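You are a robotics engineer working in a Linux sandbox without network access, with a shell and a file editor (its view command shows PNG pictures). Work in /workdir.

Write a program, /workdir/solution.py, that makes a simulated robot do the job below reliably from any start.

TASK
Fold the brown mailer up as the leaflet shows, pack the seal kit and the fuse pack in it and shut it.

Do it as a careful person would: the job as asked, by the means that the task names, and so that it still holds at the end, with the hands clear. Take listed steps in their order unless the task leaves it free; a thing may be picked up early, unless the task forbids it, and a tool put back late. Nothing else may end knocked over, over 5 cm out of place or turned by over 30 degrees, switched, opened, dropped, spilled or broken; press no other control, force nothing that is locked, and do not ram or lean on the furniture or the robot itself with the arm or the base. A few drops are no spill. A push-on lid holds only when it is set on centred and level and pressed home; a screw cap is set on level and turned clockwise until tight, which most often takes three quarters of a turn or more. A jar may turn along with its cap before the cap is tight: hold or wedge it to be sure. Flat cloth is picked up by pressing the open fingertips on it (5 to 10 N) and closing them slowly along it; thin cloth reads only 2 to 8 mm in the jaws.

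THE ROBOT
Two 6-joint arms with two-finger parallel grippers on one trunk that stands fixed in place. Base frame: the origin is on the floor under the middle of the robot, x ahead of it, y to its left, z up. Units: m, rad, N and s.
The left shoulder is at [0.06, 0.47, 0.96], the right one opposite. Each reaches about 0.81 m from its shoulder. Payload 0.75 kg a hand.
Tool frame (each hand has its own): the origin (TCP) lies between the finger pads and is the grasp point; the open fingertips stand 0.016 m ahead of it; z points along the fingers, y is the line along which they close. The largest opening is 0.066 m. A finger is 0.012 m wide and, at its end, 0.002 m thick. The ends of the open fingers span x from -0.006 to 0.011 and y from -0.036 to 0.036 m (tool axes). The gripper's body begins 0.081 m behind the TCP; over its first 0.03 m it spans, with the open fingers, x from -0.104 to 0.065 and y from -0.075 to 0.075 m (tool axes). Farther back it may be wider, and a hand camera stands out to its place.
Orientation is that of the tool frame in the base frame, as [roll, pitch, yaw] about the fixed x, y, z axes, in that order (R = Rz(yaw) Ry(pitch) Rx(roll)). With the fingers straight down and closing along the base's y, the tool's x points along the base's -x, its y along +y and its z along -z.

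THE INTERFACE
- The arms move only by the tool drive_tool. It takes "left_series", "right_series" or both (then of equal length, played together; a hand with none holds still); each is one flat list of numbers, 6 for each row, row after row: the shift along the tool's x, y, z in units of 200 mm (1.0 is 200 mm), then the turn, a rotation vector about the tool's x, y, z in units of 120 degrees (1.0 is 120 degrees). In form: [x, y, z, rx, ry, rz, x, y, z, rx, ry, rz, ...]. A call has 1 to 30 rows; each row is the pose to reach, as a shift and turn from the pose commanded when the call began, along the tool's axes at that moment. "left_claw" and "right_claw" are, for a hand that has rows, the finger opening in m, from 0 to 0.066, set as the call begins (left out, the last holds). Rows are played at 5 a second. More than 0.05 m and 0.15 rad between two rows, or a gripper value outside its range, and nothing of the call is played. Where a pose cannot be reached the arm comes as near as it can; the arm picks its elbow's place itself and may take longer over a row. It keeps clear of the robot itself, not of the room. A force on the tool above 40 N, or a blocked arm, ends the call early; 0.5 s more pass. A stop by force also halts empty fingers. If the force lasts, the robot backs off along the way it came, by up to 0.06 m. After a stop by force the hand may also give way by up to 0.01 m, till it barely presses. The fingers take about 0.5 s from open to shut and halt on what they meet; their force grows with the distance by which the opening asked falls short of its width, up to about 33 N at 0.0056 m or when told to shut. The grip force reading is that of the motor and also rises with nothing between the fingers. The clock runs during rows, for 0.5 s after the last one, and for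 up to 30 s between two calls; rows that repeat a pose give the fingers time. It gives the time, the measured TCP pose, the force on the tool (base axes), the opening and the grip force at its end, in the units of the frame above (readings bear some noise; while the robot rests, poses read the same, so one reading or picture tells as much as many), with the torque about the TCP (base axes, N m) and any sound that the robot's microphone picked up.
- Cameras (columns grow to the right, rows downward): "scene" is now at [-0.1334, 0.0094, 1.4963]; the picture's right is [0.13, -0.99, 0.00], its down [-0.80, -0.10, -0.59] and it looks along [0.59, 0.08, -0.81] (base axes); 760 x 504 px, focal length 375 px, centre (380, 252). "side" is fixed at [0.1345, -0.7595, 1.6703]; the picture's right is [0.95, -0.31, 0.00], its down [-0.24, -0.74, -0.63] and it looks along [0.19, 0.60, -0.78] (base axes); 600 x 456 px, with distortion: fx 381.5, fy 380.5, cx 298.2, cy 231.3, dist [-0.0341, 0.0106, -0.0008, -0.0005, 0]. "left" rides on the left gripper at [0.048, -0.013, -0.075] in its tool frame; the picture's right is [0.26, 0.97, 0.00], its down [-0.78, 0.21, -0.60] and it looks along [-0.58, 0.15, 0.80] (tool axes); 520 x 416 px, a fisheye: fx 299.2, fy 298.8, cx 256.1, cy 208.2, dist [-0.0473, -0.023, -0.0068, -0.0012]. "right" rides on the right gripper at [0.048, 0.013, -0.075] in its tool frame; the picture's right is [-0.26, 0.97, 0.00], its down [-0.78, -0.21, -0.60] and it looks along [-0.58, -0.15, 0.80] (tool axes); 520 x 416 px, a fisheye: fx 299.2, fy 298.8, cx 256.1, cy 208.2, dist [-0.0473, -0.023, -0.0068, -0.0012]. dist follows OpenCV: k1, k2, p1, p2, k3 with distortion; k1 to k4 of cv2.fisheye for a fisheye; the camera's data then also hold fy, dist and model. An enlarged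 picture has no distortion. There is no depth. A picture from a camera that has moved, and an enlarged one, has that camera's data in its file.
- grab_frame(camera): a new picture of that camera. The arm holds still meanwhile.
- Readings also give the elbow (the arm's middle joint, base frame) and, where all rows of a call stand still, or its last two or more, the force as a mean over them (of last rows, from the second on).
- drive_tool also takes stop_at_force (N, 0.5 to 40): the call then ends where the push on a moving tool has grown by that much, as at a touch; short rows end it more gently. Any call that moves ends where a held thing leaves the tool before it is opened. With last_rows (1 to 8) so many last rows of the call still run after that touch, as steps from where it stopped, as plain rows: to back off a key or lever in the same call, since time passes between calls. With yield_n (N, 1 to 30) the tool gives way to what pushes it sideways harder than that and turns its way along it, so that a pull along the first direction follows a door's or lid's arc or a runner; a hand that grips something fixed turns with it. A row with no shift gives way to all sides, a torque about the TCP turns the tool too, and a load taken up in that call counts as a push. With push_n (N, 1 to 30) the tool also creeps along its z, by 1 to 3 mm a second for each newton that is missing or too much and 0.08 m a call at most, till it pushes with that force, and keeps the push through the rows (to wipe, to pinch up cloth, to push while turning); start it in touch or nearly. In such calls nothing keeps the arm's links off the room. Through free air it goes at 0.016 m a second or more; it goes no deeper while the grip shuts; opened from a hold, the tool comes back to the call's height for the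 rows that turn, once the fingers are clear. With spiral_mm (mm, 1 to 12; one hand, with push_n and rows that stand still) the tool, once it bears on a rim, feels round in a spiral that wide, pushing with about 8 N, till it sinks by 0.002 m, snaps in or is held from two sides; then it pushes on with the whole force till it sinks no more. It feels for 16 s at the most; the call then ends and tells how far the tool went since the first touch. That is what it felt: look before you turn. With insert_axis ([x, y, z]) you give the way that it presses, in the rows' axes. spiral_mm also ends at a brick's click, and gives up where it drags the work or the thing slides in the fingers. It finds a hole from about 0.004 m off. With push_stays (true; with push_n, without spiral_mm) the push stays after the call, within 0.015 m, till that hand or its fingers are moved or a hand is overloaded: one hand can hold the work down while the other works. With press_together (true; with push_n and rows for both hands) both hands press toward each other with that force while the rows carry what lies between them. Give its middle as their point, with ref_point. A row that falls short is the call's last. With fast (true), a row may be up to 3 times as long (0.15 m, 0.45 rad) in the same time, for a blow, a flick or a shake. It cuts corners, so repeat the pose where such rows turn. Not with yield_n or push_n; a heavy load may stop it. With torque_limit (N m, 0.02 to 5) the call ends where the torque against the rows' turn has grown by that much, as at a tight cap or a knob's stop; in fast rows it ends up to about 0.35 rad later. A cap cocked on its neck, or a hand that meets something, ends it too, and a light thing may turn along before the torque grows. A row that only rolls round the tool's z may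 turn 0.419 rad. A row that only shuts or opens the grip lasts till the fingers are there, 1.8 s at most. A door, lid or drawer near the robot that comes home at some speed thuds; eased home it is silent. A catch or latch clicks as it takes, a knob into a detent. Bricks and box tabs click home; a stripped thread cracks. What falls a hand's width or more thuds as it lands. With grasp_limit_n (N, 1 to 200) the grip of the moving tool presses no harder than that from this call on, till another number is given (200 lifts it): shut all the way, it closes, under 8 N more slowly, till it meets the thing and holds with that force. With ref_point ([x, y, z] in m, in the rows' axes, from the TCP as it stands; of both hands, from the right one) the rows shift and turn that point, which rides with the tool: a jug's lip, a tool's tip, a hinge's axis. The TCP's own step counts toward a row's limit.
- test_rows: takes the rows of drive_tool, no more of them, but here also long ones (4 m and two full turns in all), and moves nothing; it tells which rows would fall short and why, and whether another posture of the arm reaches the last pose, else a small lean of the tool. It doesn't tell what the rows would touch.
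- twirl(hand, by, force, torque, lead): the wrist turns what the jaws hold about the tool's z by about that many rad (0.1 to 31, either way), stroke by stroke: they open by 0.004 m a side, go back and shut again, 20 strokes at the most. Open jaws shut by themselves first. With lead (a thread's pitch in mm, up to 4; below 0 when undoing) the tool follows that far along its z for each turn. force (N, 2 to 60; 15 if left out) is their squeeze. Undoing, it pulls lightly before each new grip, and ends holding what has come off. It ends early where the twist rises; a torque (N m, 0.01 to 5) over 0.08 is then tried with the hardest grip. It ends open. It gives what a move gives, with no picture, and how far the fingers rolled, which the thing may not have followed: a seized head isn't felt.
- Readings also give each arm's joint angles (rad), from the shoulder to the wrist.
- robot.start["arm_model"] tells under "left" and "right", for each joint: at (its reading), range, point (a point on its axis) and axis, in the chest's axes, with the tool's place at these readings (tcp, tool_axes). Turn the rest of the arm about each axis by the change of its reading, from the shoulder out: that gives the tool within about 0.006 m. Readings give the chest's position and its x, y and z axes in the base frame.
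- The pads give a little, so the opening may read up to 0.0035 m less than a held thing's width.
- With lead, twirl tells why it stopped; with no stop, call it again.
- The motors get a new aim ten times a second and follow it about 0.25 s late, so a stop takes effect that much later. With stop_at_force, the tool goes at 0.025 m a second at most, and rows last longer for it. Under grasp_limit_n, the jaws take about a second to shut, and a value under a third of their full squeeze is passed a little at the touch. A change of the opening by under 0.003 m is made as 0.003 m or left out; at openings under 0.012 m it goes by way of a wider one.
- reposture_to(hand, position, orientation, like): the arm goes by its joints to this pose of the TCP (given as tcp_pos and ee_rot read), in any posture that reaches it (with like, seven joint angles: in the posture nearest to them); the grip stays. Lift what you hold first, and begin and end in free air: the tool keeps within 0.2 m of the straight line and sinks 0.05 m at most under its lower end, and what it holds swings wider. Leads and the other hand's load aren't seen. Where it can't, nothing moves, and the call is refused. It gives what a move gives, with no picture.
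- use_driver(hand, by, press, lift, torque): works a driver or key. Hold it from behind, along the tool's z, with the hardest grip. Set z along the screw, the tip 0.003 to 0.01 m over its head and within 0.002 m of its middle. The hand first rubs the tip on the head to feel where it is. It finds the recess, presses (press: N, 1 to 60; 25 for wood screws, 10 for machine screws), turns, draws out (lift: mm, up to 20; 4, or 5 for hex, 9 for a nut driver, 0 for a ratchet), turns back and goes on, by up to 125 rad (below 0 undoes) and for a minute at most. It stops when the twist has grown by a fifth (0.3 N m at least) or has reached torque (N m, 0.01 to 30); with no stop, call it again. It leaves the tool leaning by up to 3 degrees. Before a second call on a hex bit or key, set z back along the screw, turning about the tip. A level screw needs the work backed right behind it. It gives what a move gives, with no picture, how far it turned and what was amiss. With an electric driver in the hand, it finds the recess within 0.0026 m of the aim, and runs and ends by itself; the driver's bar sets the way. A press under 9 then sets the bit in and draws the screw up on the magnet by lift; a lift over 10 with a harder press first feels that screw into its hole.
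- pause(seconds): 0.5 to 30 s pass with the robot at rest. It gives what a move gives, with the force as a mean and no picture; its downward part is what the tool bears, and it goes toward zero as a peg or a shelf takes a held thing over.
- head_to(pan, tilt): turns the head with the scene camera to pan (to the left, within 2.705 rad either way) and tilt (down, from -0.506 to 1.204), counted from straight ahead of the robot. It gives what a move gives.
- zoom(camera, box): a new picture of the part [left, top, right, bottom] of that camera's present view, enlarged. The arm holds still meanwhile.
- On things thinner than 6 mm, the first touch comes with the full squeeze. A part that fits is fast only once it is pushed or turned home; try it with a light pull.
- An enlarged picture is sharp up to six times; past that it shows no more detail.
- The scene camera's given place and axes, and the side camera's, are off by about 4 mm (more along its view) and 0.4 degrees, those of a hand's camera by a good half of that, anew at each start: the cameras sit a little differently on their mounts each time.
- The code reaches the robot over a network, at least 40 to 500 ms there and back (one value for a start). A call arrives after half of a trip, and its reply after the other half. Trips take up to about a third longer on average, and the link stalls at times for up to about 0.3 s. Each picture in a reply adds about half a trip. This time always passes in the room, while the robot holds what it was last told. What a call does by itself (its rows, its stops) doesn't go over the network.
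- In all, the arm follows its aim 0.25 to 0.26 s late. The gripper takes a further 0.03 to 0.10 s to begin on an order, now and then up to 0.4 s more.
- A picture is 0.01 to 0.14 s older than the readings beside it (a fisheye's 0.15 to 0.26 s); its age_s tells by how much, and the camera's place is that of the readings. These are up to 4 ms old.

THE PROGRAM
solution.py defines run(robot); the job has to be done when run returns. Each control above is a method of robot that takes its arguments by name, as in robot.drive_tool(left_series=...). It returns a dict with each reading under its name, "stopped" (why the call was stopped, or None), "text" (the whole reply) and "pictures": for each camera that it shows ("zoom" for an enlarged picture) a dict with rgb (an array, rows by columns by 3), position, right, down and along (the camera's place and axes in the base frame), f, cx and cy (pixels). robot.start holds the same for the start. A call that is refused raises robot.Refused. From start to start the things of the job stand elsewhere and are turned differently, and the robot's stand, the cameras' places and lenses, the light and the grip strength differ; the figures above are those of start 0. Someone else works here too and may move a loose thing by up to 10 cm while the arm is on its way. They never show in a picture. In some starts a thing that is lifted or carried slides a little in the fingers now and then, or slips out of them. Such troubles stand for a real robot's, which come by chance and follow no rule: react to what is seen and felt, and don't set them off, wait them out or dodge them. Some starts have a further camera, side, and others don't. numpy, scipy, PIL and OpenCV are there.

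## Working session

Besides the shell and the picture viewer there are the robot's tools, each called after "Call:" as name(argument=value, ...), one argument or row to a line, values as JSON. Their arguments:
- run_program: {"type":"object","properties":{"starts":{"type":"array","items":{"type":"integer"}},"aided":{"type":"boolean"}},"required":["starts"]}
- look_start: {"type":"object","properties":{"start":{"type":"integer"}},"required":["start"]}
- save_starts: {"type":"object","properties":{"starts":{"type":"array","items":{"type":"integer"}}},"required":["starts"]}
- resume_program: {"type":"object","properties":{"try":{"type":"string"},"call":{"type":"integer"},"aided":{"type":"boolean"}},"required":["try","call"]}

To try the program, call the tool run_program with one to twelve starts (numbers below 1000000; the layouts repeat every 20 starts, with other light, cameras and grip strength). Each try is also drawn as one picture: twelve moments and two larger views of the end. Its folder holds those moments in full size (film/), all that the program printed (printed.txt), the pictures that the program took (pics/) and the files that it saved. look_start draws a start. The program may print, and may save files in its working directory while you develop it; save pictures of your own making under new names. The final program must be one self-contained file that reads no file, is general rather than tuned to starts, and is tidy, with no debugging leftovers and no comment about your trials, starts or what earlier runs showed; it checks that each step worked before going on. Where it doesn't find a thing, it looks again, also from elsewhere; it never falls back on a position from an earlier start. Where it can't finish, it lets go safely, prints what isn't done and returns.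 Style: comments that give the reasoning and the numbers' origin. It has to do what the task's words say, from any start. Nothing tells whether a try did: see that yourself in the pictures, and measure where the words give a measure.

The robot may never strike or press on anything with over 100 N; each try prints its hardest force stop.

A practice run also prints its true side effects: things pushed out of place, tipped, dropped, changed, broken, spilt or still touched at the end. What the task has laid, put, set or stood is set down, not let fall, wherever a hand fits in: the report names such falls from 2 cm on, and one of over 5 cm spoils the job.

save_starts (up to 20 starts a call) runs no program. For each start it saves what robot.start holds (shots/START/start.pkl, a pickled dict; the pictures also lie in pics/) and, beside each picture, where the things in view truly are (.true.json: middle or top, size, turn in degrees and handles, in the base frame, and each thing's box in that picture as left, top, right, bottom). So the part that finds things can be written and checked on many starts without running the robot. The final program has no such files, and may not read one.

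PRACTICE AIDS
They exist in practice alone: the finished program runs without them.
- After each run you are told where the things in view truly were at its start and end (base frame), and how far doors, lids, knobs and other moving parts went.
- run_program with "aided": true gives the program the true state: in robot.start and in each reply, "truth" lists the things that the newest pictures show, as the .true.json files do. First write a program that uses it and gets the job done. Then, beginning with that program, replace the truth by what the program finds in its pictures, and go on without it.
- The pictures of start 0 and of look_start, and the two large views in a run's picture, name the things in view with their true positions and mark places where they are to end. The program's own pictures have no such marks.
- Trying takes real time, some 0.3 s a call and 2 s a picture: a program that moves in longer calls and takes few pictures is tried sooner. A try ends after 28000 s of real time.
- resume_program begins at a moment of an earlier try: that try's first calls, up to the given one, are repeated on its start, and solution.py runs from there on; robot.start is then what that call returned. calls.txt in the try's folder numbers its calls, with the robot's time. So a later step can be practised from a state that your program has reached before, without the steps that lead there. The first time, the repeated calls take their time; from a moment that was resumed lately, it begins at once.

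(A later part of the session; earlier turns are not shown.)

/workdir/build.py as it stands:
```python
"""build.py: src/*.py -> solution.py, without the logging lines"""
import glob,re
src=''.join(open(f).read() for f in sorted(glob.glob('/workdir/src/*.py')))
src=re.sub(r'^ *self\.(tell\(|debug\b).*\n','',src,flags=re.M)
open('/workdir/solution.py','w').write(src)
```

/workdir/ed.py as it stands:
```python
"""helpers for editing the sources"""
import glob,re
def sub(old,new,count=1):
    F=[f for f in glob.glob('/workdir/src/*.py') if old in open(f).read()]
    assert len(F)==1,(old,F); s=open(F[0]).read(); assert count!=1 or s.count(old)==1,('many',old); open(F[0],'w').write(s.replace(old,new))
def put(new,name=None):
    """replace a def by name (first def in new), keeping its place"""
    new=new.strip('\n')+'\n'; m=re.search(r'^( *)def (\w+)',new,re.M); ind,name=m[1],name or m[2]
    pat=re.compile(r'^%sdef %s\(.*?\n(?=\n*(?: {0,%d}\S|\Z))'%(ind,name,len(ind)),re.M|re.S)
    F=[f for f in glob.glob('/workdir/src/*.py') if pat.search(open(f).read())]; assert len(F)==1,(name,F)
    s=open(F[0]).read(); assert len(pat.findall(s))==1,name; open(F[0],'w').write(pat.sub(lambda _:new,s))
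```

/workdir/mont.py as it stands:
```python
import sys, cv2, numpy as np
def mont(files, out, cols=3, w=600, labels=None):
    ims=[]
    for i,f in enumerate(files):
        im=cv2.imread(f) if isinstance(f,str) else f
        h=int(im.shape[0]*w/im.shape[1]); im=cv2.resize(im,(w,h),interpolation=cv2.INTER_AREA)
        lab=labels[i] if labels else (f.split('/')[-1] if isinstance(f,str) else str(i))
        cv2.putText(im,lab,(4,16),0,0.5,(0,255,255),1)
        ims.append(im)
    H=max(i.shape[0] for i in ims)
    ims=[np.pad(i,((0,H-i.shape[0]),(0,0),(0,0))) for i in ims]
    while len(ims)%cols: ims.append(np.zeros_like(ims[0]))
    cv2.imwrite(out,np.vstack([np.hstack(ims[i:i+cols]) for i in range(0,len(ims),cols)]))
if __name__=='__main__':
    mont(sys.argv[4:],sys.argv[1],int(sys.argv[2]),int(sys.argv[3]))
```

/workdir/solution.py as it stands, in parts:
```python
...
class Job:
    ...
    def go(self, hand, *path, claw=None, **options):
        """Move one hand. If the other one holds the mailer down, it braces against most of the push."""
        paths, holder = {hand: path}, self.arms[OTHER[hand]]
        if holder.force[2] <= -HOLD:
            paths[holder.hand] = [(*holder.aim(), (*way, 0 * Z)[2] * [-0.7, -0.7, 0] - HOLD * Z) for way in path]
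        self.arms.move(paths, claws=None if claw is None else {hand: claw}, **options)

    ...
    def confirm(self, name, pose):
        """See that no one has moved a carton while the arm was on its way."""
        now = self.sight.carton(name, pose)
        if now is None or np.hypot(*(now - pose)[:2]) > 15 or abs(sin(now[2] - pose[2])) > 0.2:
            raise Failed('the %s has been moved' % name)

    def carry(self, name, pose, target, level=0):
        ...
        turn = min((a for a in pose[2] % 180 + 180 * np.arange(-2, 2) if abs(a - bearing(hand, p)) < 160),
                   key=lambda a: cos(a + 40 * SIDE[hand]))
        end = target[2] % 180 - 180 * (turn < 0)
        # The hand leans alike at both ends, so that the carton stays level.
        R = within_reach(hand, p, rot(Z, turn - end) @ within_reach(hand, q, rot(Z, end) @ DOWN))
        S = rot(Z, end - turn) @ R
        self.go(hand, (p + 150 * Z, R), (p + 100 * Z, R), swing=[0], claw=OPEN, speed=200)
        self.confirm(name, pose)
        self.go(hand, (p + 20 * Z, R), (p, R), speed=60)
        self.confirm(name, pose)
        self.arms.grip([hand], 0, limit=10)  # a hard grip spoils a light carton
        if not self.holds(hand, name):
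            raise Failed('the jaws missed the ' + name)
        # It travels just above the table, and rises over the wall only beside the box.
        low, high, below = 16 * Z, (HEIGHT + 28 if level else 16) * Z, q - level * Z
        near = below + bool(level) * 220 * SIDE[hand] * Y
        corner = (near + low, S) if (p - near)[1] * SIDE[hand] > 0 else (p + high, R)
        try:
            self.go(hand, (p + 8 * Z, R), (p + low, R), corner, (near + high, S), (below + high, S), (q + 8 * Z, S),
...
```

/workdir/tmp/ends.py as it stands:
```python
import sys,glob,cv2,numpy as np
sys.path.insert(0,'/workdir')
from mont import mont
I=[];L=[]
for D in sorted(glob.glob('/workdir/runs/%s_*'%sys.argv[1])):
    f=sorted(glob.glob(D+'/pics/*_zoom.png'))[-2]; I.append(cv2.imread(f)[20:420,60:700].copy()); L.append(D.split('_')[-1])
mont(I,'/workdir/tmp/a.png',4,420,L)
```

View /workdir/tmp/a.png

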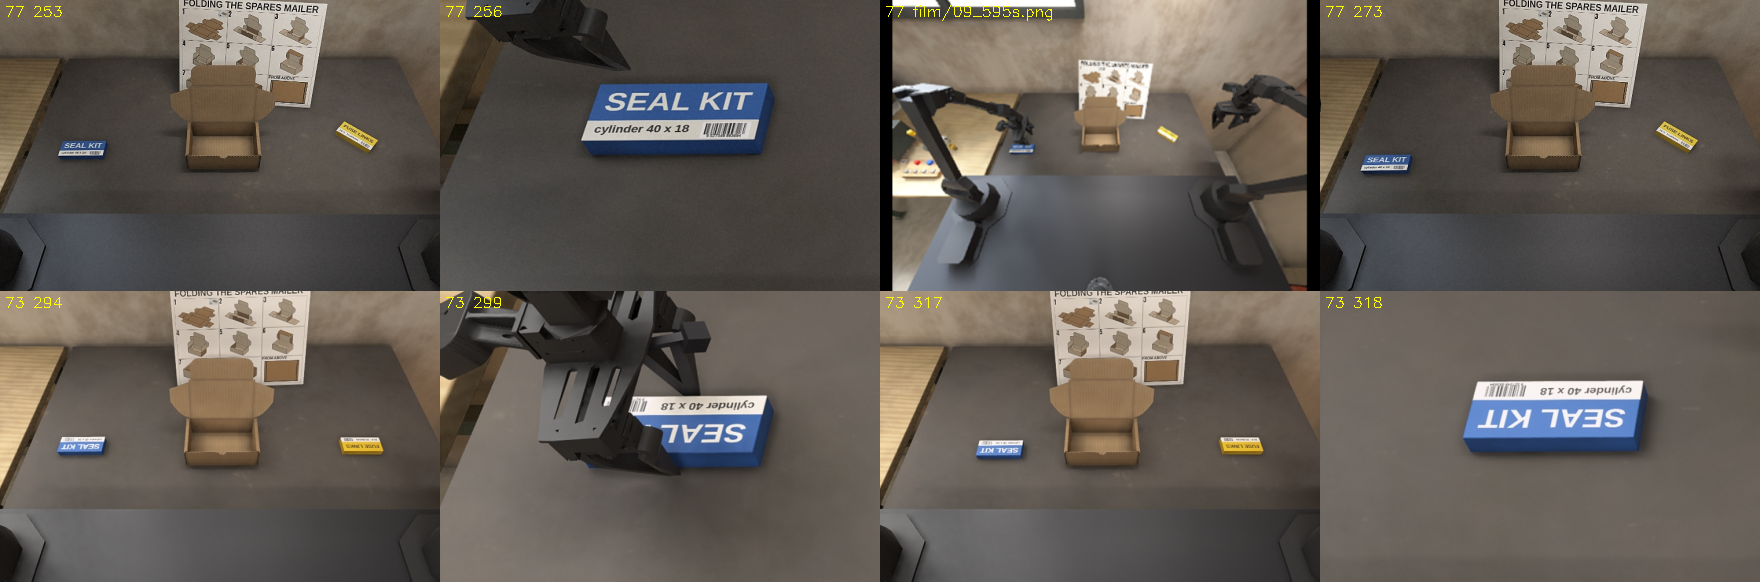

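```bash
cd /workdir && cat > tmp/e.py <<'EOF'
from ed import *
sub("""        self.go(hand, (p + 20 * Z, R), (p, R), speed=60)
        self.confirm(name, pose)
""","""        # Stop with the tips just below its top: a finger that has landed on it then presses only lightly.
        self.go(hand, (p + 20 * Z, R), (p + 8 * Z, R), speed=60)
        self.confirm(name, pose)
        self.go(hand, (p, R), speed=30)
""")
EOF
PYTHONPATH=. python tmp/e.py && python build.py && python -c "import solution" && diff bak/solution_094.py solution.py
```

```text
1017c1017,1018
<         self.go(hand, (p + 20 * Z, R), (p, R), speed=60)
---
>         # Stop with the tips just below its top: a finger that has landed on it then presses only lightly.
>         self.go(hand, (p + 20 * Z, R), (p + 8 * Z, R), speed=60)
1018a1020
>         self.go(hand, (p, R), speed=30)
```

Call:
run_program(
  starts=[84,85,86,87,88,89,90,91,92,93,94,95],
)

```text
start 84: the program ran to its end; ended at 804 s after 343 calls; force stops 0; side effects: none; picture: runs/095_start84/film.png
truly, at the start (base frame, m): brown mailer middle [0.33, 0.01, 0.741], turned -64.0 degrees; seal kit middle [0.354, 0.376, 0.749], turned 33.0 degrees; brown mailer inside top [0.333, 0.012, 0.743], turned -64.0 degrees; fuse pack middle [0.53, -0.116, 0.749], turned -173.0 degrees; brown mailer left back ear middle [0.357, 0.158, 0.741], turned to 0.0 degrees (shut 90.0, open 0.0); brown mailer left outer wall middle [0.273, 0.127, 0.741], turned to -0.0 degrees (shut 90.0, open 0.0); brown mailer left wall top middle [0.257, 0.159, 0.741], turned to 0.0 degrees (shut 90.0, open 0.0); brown mailer left inner wall middle [0.242, 0.189, 0.741], turned to 0.0 degrees (shut 90.0, open 0.0); brown mailer left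 lid wing middle [0.443, 0.189, 0.741], turned to 0.0 degrees (shut 90.0, open 0.0); brown mailer left front ear middle [0.196, 0.08, 0.741], turned to -0.0 degrees (shut 90.0, open 0.0); brown mailer back wall middle [0.411, 0.05, 0.741], turned to -0.0 degrees (shut 90.0, open 0.0); brown mailer lid middle [0.491, 0.089, 0.741], turned to -0.0 degrees (shut 90.0, open 0.0); brown mailer front wall middle [0.249, -0.029, 0.741], turned to 0.0 degrees (shut 90.0, open 0.0); brown mailer tuck flap middle [0.568, 0.126, 0.741], turned to -0.0 degrees (shut 90.0, open 0.0); brown mailer right back ear middle [0.463, -0.059, 0.741], turned to 0.0 degrees (shut 90.0, open 0.0); brown mailer right outer wall middle [0.387, -0.106, 0.741], turned to -0.0 degrees (shut 90.0, open 0.0)
truly, at the end (base frame, m): brown mailer middle [0.416, 0.001, 0.741], turned -88.0 degrees; seal kit middle [0.415, 0.004, 0.752], turned 92.0 degrees; brown mailer inside top [0.42, 0.001, 0.743], turned -88.0 degrees; fuse pack middle [0.414, -0.002, 0.771], turned 92.0 degrees
truly, parts that move: brown mailer left back ear turns from 90 (shut) to 0 (open) degrees: 0 at the start, -28.3 to 123.4 on the way, 89.5 at the end; brown mailer left outer wall turns from 90 (shut) to 0 (open) degrees: -0 at the start, -0 to 96.3 on the way, 89.6 at the end; brown mailer left wall top turns from 90 (shut) to 0 (open) degrees: 0 at the start, 0 to 99 on the way, 80.3 at the end; brown mailer left inner wall turns from 90 (shut) to 0 (open) degrees: 0 at the start, 0 to 110.1 on the way, 98.9 at the end; brown mailer left lid wing turns from 90 (shut) to 0 (open) degrees: 0 at the start, 0 to 93.4 on the way, 89 at the end; brown mailer left front ear turns from 90 (shut) to 0 (open) degrees: -0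 at the start, -23.3 to 138.1 on the way, 89.5 at the end; brown mailer back wall turns from 90 (shut) to 0 (open) degrees: -0 at the start, -0 to 116.8 on the way, 91.2 at the end; brown mailer lid turns from 90 (shut) to 0 (open) degrees: -0 at the start, -48.8 to 89.9 on the way, 89.9 at the end
Trouble: the seal kit has been moved
The mailer is folded, packed and shut.

start 85: the program ran to its end; ended at 816 s after 326 calls; force stops 0; side effects: none; picture: runs/095_start85/film.png
truly, at the start (base frame, m): brown mailer middle [0.34, -0.038, 0.741], turned -109.0 degrees; seal kit middle [0.382, 0.306, 0.749], turned -161.0 degrees; brown mailer inside top [0.344, -0.039, 0.743], turned -109.0 degrees; fuse pack middle [0.386, -0.385, 0.749], turned 60.0 degrees; brown mailer right lid wing middle [0.476, -0.2, 0.741], turned to 0.0 degrees (shut 90.0, open 0.0); brown mailer right back ear middle [0.386, -0.181, 0.741], turned to 0.0 degrees (shut 90.0, open 0.0); brown mailer right wall top middle [0.288, -0.194, 0.741], turned to 0.0 degrees (shut 90.0, open 0.0); brown mailer right inner wall middle [0.277, -0.227, 0.741], turned to 0.0 degrees (shut 90.0, open 0.0); brown mailer right outer wall middle [0.299, -0.161, 0.741], turned to -0.0 degrees (shut 90.0, open 0.0); brown mailer lid middle [0.511, -0.095, 0.741], turned to -0.0 degrees (shut 90.0, open 0.0); brown mailer back wall middle [0.426, -0.067, 0.741], turned to -0.0 degrees (shut 90.0, open 0.0); brown mailer left front ear middle [0.294, 0.105, 0.741], turned to -0.0 degrees (shut 90.0, open 0.0); brown mailer tuck flap middle [0.591, -0.122, 0.741], turned to -0.0 degrees (shut 90.0, open 0.0); brown mailer front wall middle [0.255, -0.009, 0.741], turned to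 0.0 degrees (shut 90.0, open 0.0); brown mailer left outer wall middle [0.382, 0.085, 0.741], turned to -0.0 degrees (shut 90.0, open 0.0); brown mailer left wall top middle [0.393, 0.118, 0.741], turned to 0.0 degrees (shut 90.0, open 0.0)
truly, at the end (base frame, m): brown mailer middle [0.417, 0.006, 0.741], turned -88.0 degrees; seal kit middle [0.417, 0.007, 0.752], turned -89.0 degrees; brown mailer inside top [0.421, 0.006, 0.743], turned -88.0 degrees; fuse pack middle [0.416, 0.003, 0.771], turned 92.0 degrees
truly, parts that move: brown mailer right lid wing turns from 90 (shut) to 0 (open) degrees: 0 at the start, 0 to 90.3 on the way, 89 at the end; brown mailer right back ear turns from 90 (shut) to 0 (open) degrees: 0 at the start, -28.9 to 154.1 on the way, 89.5 at the end; brown mailer right wall top turns from 90 (shut) to 0 (open) degrees: 0 at the start, 0 to 99.3 on the way, 80.2 at the end; brown mailer right inner wall turns from 90 (shut) to 0 (open) degrees: 0 at the start, -0.1 to 111.2 on the way, 99.1 at the end; brown mailer right outer wall turns from 90 (shut) to 0 (open) degrees: -0 at the start, -0 to 90.5 on the way, 89.6 at the end; brown mailer lid turns from 90 (shut) to 0 (open) degrees: -0 at the start, -46.4 to 91.1 on the way, 91.1 at the end; brown mailer back wall turns from 90 (shut) to 0 (open) degrees: -0 at the start, -0 to 117.7 on the way, 91.2 at the end; brown mailer left front ear turns from 90 (shut) to 0 (open) degrees: -0 at the start, -24.2 to 139.8 on the way, 89.5 at the end
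The mailer is folded, packed and shut.

start 86: the program ran to its end; ended at 915 s after 341 calls; force stops 0; side effects: none; picture: runs/095_start86/film.png
truly, at the start (base frame, m): brown mailer middle [0.343, -0.005, 0.741], turned -83.0 degrees; seal kit middle [0.539, 0.279, 0.749], turned 55.0 degrees; brown mailer inside top [0.347, -0.004, 0.743], turned -83.0 degrees; fuse pack middle [0.5, -0.23, 0.749], turned -88.0 degrees; brown mailer right wall top middle [0.363, -0.169, 0.741], turned to 0.0 degrees (shut 90.0, open 0.0); brown mailer right front ear middle [0.269, -0.136, 0.741], turned to -0.0 degrees (shut 90.0, open 0.0); brown mailer right outer wall middle [0.359, -0.134, 0.741], turned to -0.0 degrees (shut 90.0, open 0.0); brown mailer right inner wall middle [0.367, -0.203, 0.741], turned to 0.0 degrees (shut 90.0, open 0.0); bolt holder middle [0.3, 0.945, 0.751], turned -90.0 degrees; brown mailer right back ear middle [0.446, -0.114, 0.741], turned to 0.0 degrees (shut 90.0, open 0.0); brown mailer front wall middle [0.253, -0.016, 0.741], turned to 0.0 degrees (shut 90.0, open 0.0); brown mailer back wall middle [0.433, 0.006, 0.741], turned to -0.0 degrees (shut 90.0, open 0.0); dipstick stand middle [0.44, 1.018, 0.79], turned -90.0 degrees; brown mailer right lid wing middle [0.535, -0.093, 0.741], turned to 0.0 degrees (shut 90.0, open 0.0); brown mailer lid middle [0.521, 0.017, 0.741], turned to -0.0 degrees (shut 90.0, open 0.0); brown mailer left front ear middle [0.239, 0.104, 0.741], turned to -0.0 degrees (shut 90.0, open 0.0)
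truly, at the end (base frame, m): brown mailer middle [0.405, 0.008, 0.741], turned -85.0 degrees; seal kit middle [0.403, 0.008, 0.752], turned 95.0 degrees; brown mailer inside top [0.409, 0.008, 0.743], turned -85.0 degrees; fuse pack middle [0.404, 0.007, 0.771], turned -85.0 degrees
truly, parts that move: brown mailer right wall top turns from 90 (shut) to 0 (open) degrees: 0 at the start, 0 to 99 on the way, 80.4 at the end; brown mailer right front ear turns from 90 (shut) to 0 (open) degrees: -0 at the start, -24 to 172 on the way, 89.6 at the end; brown mailer right outer wall turns from 90 (shut) to 0 (open) degrees: -0 at the start, -0 to 90.5 on the way, 89.6 at the end; brown mailer right inner wall turns from 90 (shut) to 0 (open) degrees: 0 at the start, -0.1 to 110.7 on the way, 98.8 at the end; brown mailer right back ear turns from 90 (shut) to 0 (open) degrees: 0 at the start, -27.1 to 155.1 on the way, 89.5 at the end; brown mailer front wall turns from 90 (shut) to 0 (open) degrees: 0 at the start, 0 to 147.3 on the way, 89.2 at the end; brown mailer back wall turns from 90 (shut) to 0 (open) degrees: -0 at the start, -0 to 117.4 on the way, 91.2 at the end; brown mailer right lid wing turns from 90 (shut) to 0 (open) degrees: 0 at the start, -0.8 to 94.4 on the way, 89 at the end
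The mailer is folded, packed and shut.

start 87: the program ran to its end; ended at 801 s after 338 calls; force stops 0; side effects: none; picture: runs/095_start87/film.png
truly, at the start (base frame, m): brown mailer middle [0.255, 0.046, 0.741], turned -93.0 degrees; seal kit middle [0.406, 0.366, 0.749], turned -92.0 degrees; brown mailer inside top [0.259, 0.046, 0.743], turned -93.0 degrees; fuse pack middle [0.429, -0.212, 0.749], turned -117.0 degrees; brown mailer left back ear middle [0.35, 0.163, 0.741], turned to 0.0 degrees (shut 90.0, open 0.0); brown mailer left lid wing middle [0.44, 0.147, 0.741], turned to 0.0 degrees (shut 90.0, open 0.0); brown mailer right back ear middle [0.338, -0.079, 0.741], turned to 0.0 degrees (shut 90.0, open 0.0); brown mailer right outer wall middle [0.248, -0.084, 0.741], turned to -0.0 degrees (shut 90.0, open 0.0); brown mailer right lid wing middle [0.429, -0.073, 0.741], turned to 0.0 degrees (shut 90.0, open 0.0); brown mailer right wall top middle [0.246, -0.119, 0.741], turned to 0.0 degrees (shut 90.0, open 0.0); brown mailer left inner wall middle [0.265, 0.245, 0.741], turned to 0.0 degrees (shut 90.0, open 0.0); brown mailer left wall top middle [0.263, 0.211, 0.741], turned to 0.0 degrees (shut 90.0, open 0.0); brown mailer right inner wall middle [0.245, -0.153, 0.741], turned to 0.0 degrees (shut 90.0, open 0.0); brown mailer back wall middle [0.345, 0.042, 0.741], turned to -0.0 degrees (shut 90.0, open 0.0); brown mailer left outer wall middle [0.261, 0.176, 0.741], turned to -0.0 degrees (shut 90.0, open 0.0); brown mailer lid middle [0.434, 0.037, 0.741], turned to -0.0 degrees (shut 90.0, open 0.0)
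truly, at the end (base frame, m): brown mailer middle [0.407, -0.004, 0.741], turned -87.0 degrees; seal kit middle [0.405, -0.005, 0.752], turned -87.0 degrees; brown mailer inside top [0.411, -0.004, 0.743], turned -87.0 degrees; fuse pack middle [0.406, -0.006, 0.771], turned -86.0 degrees
truly, parts that move: brown mailer left back ear turns from 90 (shut) to 0 (open) degrees: 0 at the start, -28.9 to 124.2 on the way, 89.5 at the end; brown mailer left lid wing turns from 90 (shut) to 0 (open) degrees: 0 at the start, 0 to 93 on the way, 89 at the end; brown mailer right back ear turns from 90 (shut) to 0 (open) degrees: 0 at the start, -29.7 to 153.8 on the way, 89.5 at the end; brown mailer right outer wall turns from 90 (shut) to 0 (open) degrees: -0 at the start, -0 to 90.4 on the way, 89.6 at the end; brown mailer right lid wing turns from 90 (shut) to 0 (open) degrees: 0 at the start, 0 to 92.2 on the way, 89 at the end; brown mailer right wall top turns from 90 (shut) to 0 (open) degrees: 0 at the start, 0 to 99.2 on the way, 79.9 at the end; brown mailer left inner wall turns from 90 (shut) to 0 (open) degrees: 0 at the start, 0 to 110.7 on the way, 99.2 at the end; brown mailer left wall top turns from 90 (shut) to 0 (open) degrees: 0 at the start, 0 to 99.3 on the way, 80 at the end
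The mailer is folded, packed and shut.

start 88: the program ran to its end; ended at 752 s after 338 calls; force stops 0; side effects: none; picture: runs/095_start88/film.png
truly, at the start (base frame, m): brown mailer middle [0.254, -0.029, 0.741], turned -66.0 degrees; seal kit middle [0.517, 0.317, 0.749], turned 60.0 degrees; brown mailer inside top [0.257, -0.027, 0.743], turned -66.0 degrees; fuse pack middle [0.529, -0.331, 0.749], turned 45.0 degrees; brown mailer left back ear middle [0.287, 0.118, 0.741], turned to 0.0 degrees (shut 90.0, open 0.0); brown mailer left lid wing middle [0.374, 0.145, 0.741], turned to 0.0 degrees (shut 90.0, open 0.0); brown mailer right outer wall middle [0.306, -0.148, 0.741], turned to -0.0 degrees (shut 90.0, open 0.0); brown mailer back wall middle [0.337, 0.008, 0.741], turned to -0.0 degrees (shut 90.0, open 0.0); brown mailer right wall top middle [0.32, -0.18, 0.741], turned to 0.0 degrees (shut 90.0, open 0.0); brown mailer lid middle [0.418, 0.043, 0.741], turned to -0.0 degrees (shut 90.0, open 0.0); brown mailer right back ear middle [0.384, -0.104, 0.741], turned to 0.0 degrees (shut 90.0, open 0.0); brown mailer right inner wall middle [0.333, -0.211, 0.741], turned to 0.0 degrees (shut 90.0, open 0.0); brown mailer left outer wall middle [0.201, 0.09, 0.741], turned to -0.0 degrees (shut 90.0, open 0.0); brown mailer left wall top middle [0.187, 0.122, 0.741], turned to 0.0 degrees (shut 90.0, open 0.0); brown mailer right front ear middle [0.221, -0.176, 0.741], turned to -0.0 degrees (shut 90.0, open 0.0); brown mailer left inner wall middle [0.174, 0.154, 0.741], turned to 0.0 degrees (shut 90.0, open 0.0)
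truly, at the end (base frame, m): brown mailer middle [0.418, -0.002, 0.741], turned -88.0 degrees; seal kit middle [0.417, -0.001, 0.752], turned 92.0 degrees; brown mailer inside top [0.422, -0.002, 0.743], turned -88.0 degrees; fuse pack middle [0.417, -0.006, 0.771], turned 92.0 degrees; bolt holder middle [0.25, 0.895, 0.751], turned -90.0 degrees
truly, parts that move: brown mailer left back ear turns from 90 (shut) to 0 (open) degrees: 0 at the start, -28.6 to 124.5 on the way, 89.5 at the end; brown mailer left lid wing turns from 90 (shut) to 0 (open) degrees: 0 at the start, 0 to 92.4 on the way, 89 at the end; brown mailer right outer wall turns from 90 (shut) to 0 (open) degrees: -0 at the start, -0 to 90.6 on the way, 89.6 at the end; brown mailer back wall turns from 90 (shut) to 0 (open) degrees: -0 at the start, -0 to 117.4 on the way, 91.2 at the end; brown mailer right wall top turns from 90 (shut) to 0 (open) degrees: 0 at the start, 0 to 99.2 on the way, 80.9 at the end; brown mailer lid turns from 90 (shut) to 0 (open) degrees: -0 at the start, -47.9 to 89.4 on the way, 89.4 at the end; brown mailer right back ear turns from 90 (shut) to 0 (open) degrees: 0 at the start, -27.8 to 156.7 on the way, 89.5 at the end; brown mailer right inner wall turns from 90 (shut) to 0 (open) degrees: 0 at the start, 0 to 110.8 on the way, 98.4 at the end
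The mailer is folded, packed and shut.

start 89: the program ran to its end; ended at 849 s after 338 calls; force stops 0; side effects: none; picture: runs/095_start89/film.png
truly, at the start (base frame, m): brown mailer middle [0.305, 0.026, 0.741], turned -87.0 degrees; seal kit middle [0.524, 0.311, 0.749], turned -143.0 degrees; brown mailer inside top [0.309, 0.026, 0.743], turned -87.0 degrees; fuse pack middle [0.54, -0.284, 0.749], turned -165.0 degrees; brown mailer right outer wall middle [0.313, -0.104, 0.741], turned to -0.0 degrees (shut 90.0, open 0.0); brown mailer right wall top middle [0.315, -0.138, 0.741], turned to 0.0 degrees (shut 90.0, open 0.0); brown mailer right inner wall middle [0.317, -0.173, 0.741], turned to 0.0 degrees (shut 90.0, open 0.0); brown mailer right back ear middle [0.402, -0.089, 0.741], turned to 0.0 degrees (shut 90.0, open 0.0); brown mailer right front ear middle [0.223, -0.1, 0.741], turned to -0.0 degrees (shut 90.0, open 0.0); brown mailer back wall middle [0.396, 0.032, 0.741], turned to -0.0 degrees (shut 90.0, open 0.0); brown mailer left back ear middle [0.387, 0.152, 0.741], turned to 0.0 degrees (shut 90.0, open 0.0); brown mailer right lid wing middle [0.492, -0.073, 0.741], turned to 0.0 degrees (shut 90.0, open 0.0); brown mailer left wall top middle [0.295, 0.191, 0.741], turned to 0.0 degrees (shut 90.0, open 0.0); brown mailer left inner wall middle [0.293, 0.225, 0.741], turned to 0.0 degrees (shut 90.0, open 0.0); brown mailer left outer wall middle [0.298, 0.156, 0.741], turned to -0.0 degrees (shut 90.0, open 0.0); brown mailer front wall middle [0.215, 0.021, 0.741], turned to 0.0 degrees (shut 90.0, open 0.0)
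truly, at the end (base frame, m): brown mailer middle [0.408, -0.001, 0.741], turned -86.0 degrees; seal kit middle [0.407, 0.002, 0.752], turned -86.0 degrees; brown mailer inside top [0.412, 0.0, 0.743], turned -86.0 degrees; fuse pack middle [0.407, -0.003, 0.771], turned -85.0 degrees
truly, parts that move: brown mailer right outer wall turns from 90 (shut) to 0 (open) degrees: -0 at the start, -0 to 90.5 on the way, 89.6 at the end; brown mailer right wall top turns from 90 (shut) to 0 (open) degrees: 0 at the start, -0.3 to 99.3 on the way, 80.2 at the end; brown mailer right inner wall turns from 90 (shut) to 0 (open) degrees: 0 at the start, 0 to 111.5 on the way, 99.1 at the end; brown mailer right back ear turns from 90 (shut) to 0 (open) degrees: 0 at the start, -27.9 to 155.8 on the way, 89.5 at the end; brown mailer right front ear turns from 90 (shut) to 0 (open) degrees: -0 at the start, -24.4 to 172 on the way, 89.7 at the end; brown mailer back wall turns from 90 (shut) to 0 (open) degrees: -0 at the start, -0 to 117.3 on the way, 91.2 at the end; brown mailer left back ear turns from 90 (shut) to 0 (open) degrees: 0 at the start, -28.6 to 124.6 on the way, 89.5 at the end; brown mailer right lid wing turns from 90 (shut) to 0 (open) degrees: 0 at the start, 0 to 93.5 on the way, 89 at the end
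The mailer is folded, packed and shut.

start 90: the program ran to its end; ended at 873 s after 361 calls; force stops 0; side effects: none; picture: runs/095_start90/film.png
truly, at the start (base frame, m): brown mailer middle [0.287, -0.03, 0.741], turned -86.0 degrees; seal kit middle [0.477, 0.238, 0.749], turned -106.0 degrees; brown mailer inside top [0.291, -0.03, 0.743], turned -86.0 degrees; fuse pack middle [0.519, -0.291, 0.749], turned 26.0 degrees; brown mailer left back ear middle [0.366, 0.098, 0.741], turned to 0.0 degrees (shut 90.0, open 0.0); brown mailer right inner wall middle [0.302, -0.229, 0.741], turned to 0.0 degrees (shut 90.0, open 0.0); brown mailer right back ear middle [0.385, -0.144, 0.741], turned to 0.0 degrees (shut 90.0, open 0.0); brown mailer left inner wall middle [0.271, 0.169, 0.741], turned to 0.0 degrees (shut 90.0, open 0.0); brown mailer left lid wing middle [0.458, 0.094, 0.741], turned to 0.0 degrees (shut 90.0, open 0.0); brown mailer left wall top middle [0.274, 0.134, 0.741], turned to 0.0 degrees (shut 90.0, open 0.0); brown mailer right wall top middle [0.299, -0.194, 0.741], turned to 0.0 degrees (shut 90.0, open 0.0); brown mailer left outer wall middle [0.277, 0.1, 0.741], turned to -0.0 degrees (shut 90.0, open 0.0); brown mailer right lid wing middle [0.475, -0.126, 0.741], turned to 0.0 degrees (shut 90.0, open 0.0); brown mailer right outer wall middle [0.297, -0.16, 0.741], turned to -0.0 degrees (shut 90.0, open 0.0); brown mailer back wall middle [0.377, -0.023, 0.741], turned to -0.0 degrees (shut 90.0, open 0.0); brown mailer lid middle [0.466, -0.016, 0.741], turned to -0.0 degrees (shut 90.0, open 0.0)
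truly, at the end (base frame, m): brown mailer middle [0.413, 0.003, 0.741], turned -89.0 degrees; seal kit middle [0.413, 0.003, 0.752], turned -88.0 degrees; brown mailer inside top [0.417, 0.003, 0.743], turned -89.0 degrees; fuse pack middle [0.413, -0.002, 0.771], turned 92.0 degrees
truly, parts that move: brown mailer left back ear turns from 90 (shut) to 0 (open) degrees: 0 at the start, -29.4 to 126.9 on the way, 89.5 at the end; brown mailer right inner wall turns from 90 (shut) to 0 (open) degrees: 0 at the start, -0.1 to 109.3 on the way, 98.2 at the end; brown mailer right back ear turns from 90 (shut) to 0 (open) degrees: 0 at the start, -29 to 154.2 on the way, 89.5 at the end; brown mailer left inner wall turns from 90 (shut) to 0 (open) degrees: 0 at the start, 0 to 112.4 on the way, 98.9 at the end; brown mailer left lid wing turns from 90 (shut) to 0 (open) degrees: 0 at the start, 0 to 93.4 on the way, 89 at the end; brown mailer left wall top turns from 90 (shut) to 0 (open) degrees: 0 at the start, 0 to 99.5 on the way, 80.4 at the end; brown mailer right wall top turns from 90 (shut) to 0 (open) degrees: 0 at the start, -0.1 to 99.4 on the way, 81.1 at the end; brown mailer left outer wall turns from 90 (shut) to 0 (open) degrees: -0 at the start, -0 to 99.7 on the way, 89.6 at the end
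Trouble: the fuse pack has been moved
The mailer is folded, packed and shut.

start 91: the program ran to its end; ended at 829 s after 363 calls; force stops 0; side effects: none; picture: runs/095_start91/film.png
truly, at the start (base frame, m): brown mailer middle [0.266, 0.01, 0.741], turned -118.0 degrees; seal kit middle [0.43, 0.32, 0.749], turned 166.0 degrees; brown mailer inside top [0.269, 0.008, 0.743], turned -118.0 degrees; fuse pack middle [0.39, -0.282, 0.749], turned -93.0 degrees; brown mailer left outer wall middle [0.327, 0.125, 0.741], turned to -0.0 degrees (shut 90.0, open 0.0); brown mailer left wall top middle [0.344, 0.155, 0.741], turned to 0.0 degrees (shut 90.0, open 0.0); brown mailer left inner wall middle [0.36, 0.185, 0.741], turned to 0.0 degrees (shut 90.0, open 0.0); brown mailer left back ear middle [0.402, 0.075, 0.741], turned to 0.0 degrees (shut 90.0, open 0.0); brown mailer left front ear middle [0.245, 0.159, 0.741], turned to -0.0 degrees (shut 90.0, open 0.0); brown mailer right back ear middle [0.287, -0.139, 0.741], turned to 0.0 degrees (shut 90.0, open 0.0); brown mailer right outer wall middle [0.204, -0.104, 0.741], turned to -0.0 degrees (shut 90.0, open 0.0); brown mailer back wall middle [0.345, -0.033, 0.741], turned to -0.0 degrees (shut 90.0, open 0.0); brown mailer right wall top middle [0.187, -0.135, 0.741], turned to 0.0 degrees (shut 90.0, open 0.0); brown mailer right lid wing middle [0.372, -0.172, 0.741], turned to 0.0 degrees (shut 90.0, open 0.0); brown mailer right inner wall middle [0.171, -0.165, 0.741], turned to 0.0 degrees (shut 90.0, open 0.0); brown mailer front wall middle [0.186, 0.053, 0.741], turned to 0.0 degrees (shut 90.0, open 0.0)
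truly, at the end (base frame, m): brown mailer middle [0.413, 0.0, 0.741], turned -86.0 degrees; seal kit middle [0.409, 0.001, 0.752], turned 94.0 degrees; brown mailer inside top [0.417, 0.0, 0.743], turned -86.0 degrees; fuse pack middle [0.41, -0.003, 0.771], turned -86.0 degrees
truly, parts that move: brown mailer left outer wall turns from 90 (shut) to 0 (open) degrees: -0 at the start, -0 to 97.3 on the way, 89.6 at the end; brown mailer left wall top turns from 90 (shut) to 0 (open) degrees: 0 at the start, 0 to 98.7 on the way, 80.4 at the end; brown mailer left inner wall turns from 90 (shut) to 0 (open) degrees: 0 at the start, 0 to 111.3 on the way, 98.8 at the end; brown mailer left back ear turns from 90 (shut) to 0 (open) degrees: 0 at the start, -29.4 to 126.6 on the way, 89.5 at the end; brown mailer left front ear turns from 90 (shut) to 0 (open) degrees: -0 at the start, -24.3 to 138.6 on the way, 89.5 at the end; brown mailer right back ear turns from 90 (shut) to 0 (open) degrees: 0 at the start, -29.7 to 151.4 on the way, 89.5 at the end; brown mailer right outer wall turns from 90 (shut) to 0 (open) degrees: -0 at the start, -0 to 90.4 on the way, 89.6 at the end; brown mailer back wall turns from 90 (shut) to 0 (open) degrees: -0 at the start, -0 to 116.6 on the way, 91.2 at the end
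Trouble: stopped in row 5 (left hand): the held thing left the tool; the commanded pose is now the measured one
The mailer is folded, packed and shut.

start 92: the program ran to its end; ended at 747 s after 338 calls; force stops 0; side effects: none; picture: runs/095_start92/film.png
truly, at the start (base frame, m): brown mailer middle [0.288, 0.045, 0.741], turned -71.0 degrees; seal kit middle [0.411, 0.334, 0.749], turned -50.0 degrees; brown mailer inside top [0.292, 0.047, 0.743], turned -71.0 degrees; fuse pack middle [0.569, -0.243, 0.749], turned -163.0 degrees; brown mailer left back ear middle [0.333, 0.189, 0.741], turned to 0.0 degrees (shut 90.0, open 0.0); brown mailer left lid wing middle [0.422, 0.209, 0.741], turned to 0.0 degrees (shut 90.0, open 0.0); brown mailer back wall middle [0.374, 0.075, 0.741], turned to -0.0 degrees (shut 90.0, open 0.0); brown mailer lid middle [0.458, 0.104, 0.741], turned to -0.0 degrees (shut 90.0, open 0.0); brown mailer left outer wall middle [0.246, 0.168, 0.741], turned to -0.0 degrees (shut 90.0, open 0.0); brown mailer left wall top middle [0.234, 0.201, 0.741], turned to 0.0 degrees (shut 90.0, open 0.0); brown mailer tuck flap middle [0.538, 0.133, 0.741], turned to -0.0 degrees (shut 90.0, open 0.0); brown mailer left inner wall middle [0.223, 0.233, 0.741], turned to 0.0 degrees (shut 90.0, open 0.0); brown mailer right lid wing middle [0.495, 0.0, 0.741], turned to 0.0 degrees (shut 90.0, open 0.0); brown mailer right back ear middle [0.413, -0.04, 0.741], turned to 0.0 degrees (shut 90.0, open 0.0); brown mailer left front ear middle [0.164, 0.13, 0.741], turned to -0.0 degrees (shut 90.0, open 0.0); brown mailer front wall middle [0.203, 0.015, 0.741], turned to 0.0 degrees (shut 90.0, open 0.0)
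truly, at the end (base frame, m): brown mailer middle [0.411, -0.005, 0.741], turned -87.0 degrees; seal kit middle [0.411, -0.005, 0.752], turned -88.0 degrees; brown mailer inside top [0.415, -0.005, 0.743], turned -87.0 degrees; fuse pack middle [0.412, -0.009, 0.771], turned -88.0 degrees; bolt holder middle [0.25, 0.895, 0.751], turned -90.0 degrees
truly, parts that move: brown mailer left back ear turns from 90 (shut) to 0 (open) degrees: 0 at the start, -28.4 to 127.2 on the way, 89.5 at the end; brown mailer left lid wing turns from 90 (shut) to 0 (open) degrees: 0 at the start, 0 to 93.3 on the way, 89 at the end; brown mailer back wall turns from 90 (shut) to 0 (open) degrees: -0 at the start, -0 to 117.8 on the way, 91.2 at the end; brown mailer lid turns from 90 (shut) to 0 (open) degrees: -0 at the start, -47.6 to 89.9 on the way, 89.9 at the end; brown mailer left outer wall turns from 90 (shut) to 0 (open) degrees: -0 at the start, -0 to 98.9 on the way, 89.6 at the end; brown mailer left wall top turns from 90 (shut) to 0 (open) degrees: 0 at the start, 0 to 99.4 on the way, 80.9 at the end; brown mailer tuck flap turns from 90 (shut) to 0 (open) degrees: -0 at the start, -0.3 to 123.5 on the way, 89.7 at the end; brown mailer left inner wall turns from 90 (shut) to 0 (open) degrees: 0 at the start, 0 to 107.3 on the way, 98.3 at the end
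The mailer is folded, packed and shut.

start 93: the program ran to its end; ended at 837 s after 357 calls; force stops 0; side effects: none; picture: runs/095_start93/film.png
truly, at the start (base frame, m): brown mailer middle [0.322, -0.071, 0.741], turned -114.0 degrees; seal kit middle [0.513, 0.27, 0.749], turned 22.0 degrees; brown mailer inside top [0.326, -0.072, 0.743], turned -114.0 degrees; fuse pack middle [0.476, -0.379, 0.749], turned 128.0 degrees; brown mailer left outer wall middle [0.375, 0.048, 0.741], turned to -0.0 degrees (shut 90.0, open 0.0); brown mailer left wall top middle [0.389, 0.08, 0.741], turned to 0.0 degrees (shut 90.0, open 0.0); brown mailer left front ear middle [0.289, 0.076, 0.741], turned to -0.0 degrees (shut 90.0, open 0.0); brown mailer left inner wall middle [0.402, 0.112, 0.741], turned to 0.0 degrees (shut 90.0, open 0.0); brown mailer left back ear middle [0.453, 0.004, 0.741], turned to 0.0 degrees (shut 90.0, open 0.0); brown mailer right back ear middle [0.355, -0.217, 0.741], turned to 0.0 degrees (shut 90.0, open 0.0); brown mailer front wall middle [0.24, -0.034, 0.741], turned to 0.0 degrees (shut 90.0, open 0.0); brown mailer right lid wing middle [0.443, -0.244, 0.741], turned to 0.0 degrees (shut 90.0, open 0.0); brown mailer right outer wall middle [0.27, -0.19, 0.741], turned to -0.0 degrees (shut 90.0, open 0.0); brown mailer right wall top middle [0.256, -0.222, 0.741], turned to 0.0 degrees (shut 90.0, open 0.0); brown mailer back wall middle [0.405, -0.107, 0.741], turned to -0.0 degrees (shut 90.0, open 0.0); brown mailer right inner wall middle [0.242, -0.253, 0.741], turned to 0.0 degrees (shut 90.0, open 0.0)
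truly, at the end (base frame, m): brown mailer middle [0.403, 0.0, 0.741], turned -84.0 degrees; seal kit middle [0.402, 0.002, 0.752], turned 97.0 degrees; brown mailer inside top [0.407, 0.0, 0.743], turned -84.0 degrees; fuse pack middle [0.403, -0.002, 0.771], turned 96.0 degrees; bolt holder middle [0.3, 0.895, 0.751], turned -90.0 degrees
truly, parts that move: brown mailer left outer wall turns from 90 (shut) to 0 (open) degrees: -0 at the start, -0 to 98.6 on the way, 89.6 at the end; brown mailer left wall top turns from 90 (shut) to 0 (open) degrees: 0 at the start, 0 to 99.6 on the way, 80 at the end; brown mailer left front ear turns from 90 (shut) to 0 (open) degrees: -0 at the start, -24.3 to 138.5 on the way, 89.5 at the end; brown mailer left inner wall turns from 90 (shut) to 0 (open) degrees: 0 at the start, 0 to 111.7 on the way, 99.2 at the end; brown mailer left back ear turns from 90 (shut) to 0 (open) degrees: 0 at the start, -29.3 to 126.4 on the way, 89.5 at the end; brown mailer right back ear turns from 90 (shut) to 0 (open) degrees: 0 at the start, -29.2 to 154.3 on the way, 89.5 at the end; brown mailer front wall turns from 90 (shut) to 0 (open) degrees: 0 at the start, 0 to 147.5 on the way, 89.1 at the end; brown mailer right lid wing turns from 90 (shut) to 0 (open) degrees: 0 at the start, 0 to 91.3 on the way, 89 at the end
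Trouble: the seal kit has been moved
The mailer is folded, packed and shut.

start 94: the program ran to its end; ended at 806 s after 339 calls; force stops 0; side effects: none; picture: runs/095_start94/film.png
truly, at the start (base frame, m): brown mailer middle [0.329, 0.047, 0.741], turned -98.0 degrees; seal kit middle [0.545, 0.277, 0.749], turned 99.0 degrees; brown mailer inside top [0.333, 0.047, 0.743], turned -98.0 degrees; fuse pack middle [0.546, -0.152, 0.749], turned -3.0 degrees; brown mailer left inner wall middle [0.357, 0.245, 0.741], turned to 0.0 degrees (shut 90.0, open 0.0); brown mailer left wall top middle [0.352, 0.211, 0.741], turned to 0.0 degrees (shut 90.0, open 0.0); brown mailer right wall top middle [0.307, -0.116, 0.741], turned to 0.0 degrees (shut 90.0, open 0.0); brown mailer right outer wall middle [0.312, -0.081, 0.741], turned to -0.0 degrees (shut 90.0, open 0.0); brown mailer left outer wall middle [0.347, 0.176, 0.741], turned to -0.0 degrees (shut 90.0, open 0.0); brown mailer right inner wall middle [0.302, -0.15, 0.741], turned to 0.0 degrees (shut 90.0, open 0.0); brown mailer right front ear middle [0.224, -0.06, 0.741], turned to -0.0 degrees (shut 90.0, open 0.0); brown mailer left front ear middle [0.258, 0.18, 0.741], turned to -0.0 degrees (shut 90.0, open 0.0); brown mailer left back ear middle [0.434, 0.155, 0.741], turned to 0.0 degrees (shut 90.0, open 0.0); brown mailer right back ear middle [0.401, -0.085, 0.741], turned to 0.0 degrees (shut 90.0, open 0.0); brown mailer front wall middle [0.24, 0.06, 0.741], turned to 0.0 degrees (shut 90.0, open 0.0); brown mailer left lid wing middle [0.523, 0.132, 0.741], turned to 0.0 degrees (shut 90.0, open 0.0)
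truly, at the end (base frame, m): brown mailer middle [0.406, 0.004, 0.741], turned -85.0 degrees; seal kit middle [0.405, 0.005, 0.752], turned 95.0 degrees; brown mailer inside top [0.41, 0.004, 0.743], turned -85.0 degrees; fuse pack middle [0.405, 0.001, 0.771], turned -85.0 degrees
truly, parts that move: brown mailer left inner wall turns from 90 (shut) to 0 (open) degrees: 0 at the start, 0 to 110.3 on the way, 98.8 at the end; brown mailer left wall top turns from 90 (shut) to 0 (open) degrees: 0 at the start, 0 to 99 on the way, 80.5 at the end; brown mailer right wall top turns from 90 (shut) to 0 (open) degrees: 0 at the start, -0.6 to 98.9 on the way, 80.3 at the end; brown mailer right outer wall turns from 90 (shut) to 0 (open) degrees: -0 at the start, -0 to 90.4 on the way, 89.6 at the end; brown mailer left outer wall turns from 90 (shut) to 0 (open) degrees: -0 at the start, -0 to 96.4 on the way, 89.6 at the end; brown mailer right inner wall turns from 90 (shut) to 0 (open) degrees: 0 at the start, 0 to 111 on the way, 98.9 at the end; brown mailer right front ear turns from 90 (shut) to 0 (open) degrees: -0 at the start, -25.3 to 172 on the way, 89.5 at the end; brown mailer left front ear turns from 90 (shut) to 0 (open) degrees: -0 at the start, -24.2 to 136.9 on the way, 89.5 at the end
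The mailer is folded, packed and shut.

start 95: the program ran to its end; ended at 855 s after 341 calls; force stops 0; side effects: none; picture: runs/095_start95/film.png
truly, at the start (base frame, m): brown mailer middle [0.281, 0.03, 0.741], turned -123.0 degrees; seal kit middle [0.475, 0.332, 0.749], turned 13.0 degrees; brown mailer inside top [0.284, 0.028, 0.743], turned -123.0 degrees; fuse pack middle [0.377, -0.275, 0.749], turned 151.0 degrees; brown mailer right lid wing middle [0.373, -0.16, 0.741], turned to 0.0 degrees (shut 90.0, open 0.0); brown mailer left wall top middle [0.37, 0.169, 0.741], turned to 0.0 degrees (shut 90.0, open 0.0); brown mailer right back ear middle [0.29, -0.12, 0.741], turned to 0.0 degrees (shut 90.0, open 0.0); brown mailer left inner wall middle [0.389, 0.197, 0.741], turned to 0.0 degrees (shut 90.0, open 0.0); brown mailer left outer wall middle [0.351, 0.139, 0.741], turned to -0.0 degrees (shut 90.0, open 0.0); brown mailer lid middle [0.432, -0.067, 0.741], turned to -0.0 degrees (shut 90.0, open 0.0); brown mailer tuck flap middle [0.503, -0.113, 0.741], turned to -0.0 degrees (shut 90.0, open 0.0); brown mailer left back ear middle [0.422, 0.084, 0.741], turned to 0.0 degrees (shut 90.0, open 0.0); brown mailer left front ear middle [0.272, 0.18, 0.741], turned to -0.0 degrees (shut 90.0, open 0.0); brown mailer back wall middle [0.357, -0.019, 0.741], turned to -0.0 degrees (shut 90.0, open 0.0); brown mailer right outer wall middle [0.21, -0.079, 0.741], turned to -0.0 degrees (shut 90.0, open 0.0); brown mailer right wall top middle [0.192, -0.109, 0.741], turned to 0.0 degrees (shut 90.0, open 0.0)
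truly, at the end (base frame, m): brown mailer middle [0.416, 0.002, 0.741], turned -87.0 degrees; seal kit middle [0.414, 0.004, 0.752], turned 93.0 degrees; brown mailer inside top [0.42, 0.002, 0.743], turned -87.0 degrees; fuse pack middle [0.416, 0.001, 0.771], turned 93.0 degrees
truly, parts that move: brown mailer right lid wing turns from 90 (shut) to 0 (open) degrees: 0 at the start, -0.6 to 94.3 on the way, 89 at the end; brown mailer left wall top turns from 90 (shut) to 0 (open) degrees: 0 at the start, 0 to 99.4 on the way, 80.8 at the end; brown mailer right back ear turns from 90 (shut) to 0 (open) degrees: 0 at the start, -28.5 to 153.9 on the way, 89.5 at the end; brown mailer left inner wall turns from 90 (shut) to 0 (open) degrees: 0 at the start, 0 to 110.8 on the way, 98.5 at the end; brown mailer left outer wall turns from 90 (shut) to 0 (open) degrees: -0 at the start, -0 to 97.4 on the way, 89.6 at the end; brown mailer lid turns from 90 (shut) to 0 (open) degrees: -0 at the start, -34.2 to 91.1 on the way, 91.1 at the end; brown mailer tuck flap turns from 90 (shut) to 0 (open) degrees: -0 at the start, -0 to 122.5 on the way, 88.5 at the end; brown mailer left back ear turns from 90 (shut) to 0 (open) degrees: 0 at the start, -26.9 to 125.5 on the way, 89.5 at the end
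The mailer is folded, packed and shut.
```

```bash
cd /workdir && python tmp/ends.py 095; cp solution.py bak/solution_095.py; cmp solution.py runs/095_start84/solution.py && echo same; wc -l solution.py; grep -nE "open\(|truth|imwrite|pickle|\.save\(|debug" solution.py | head
```

```text
same
1528 solution.py
```

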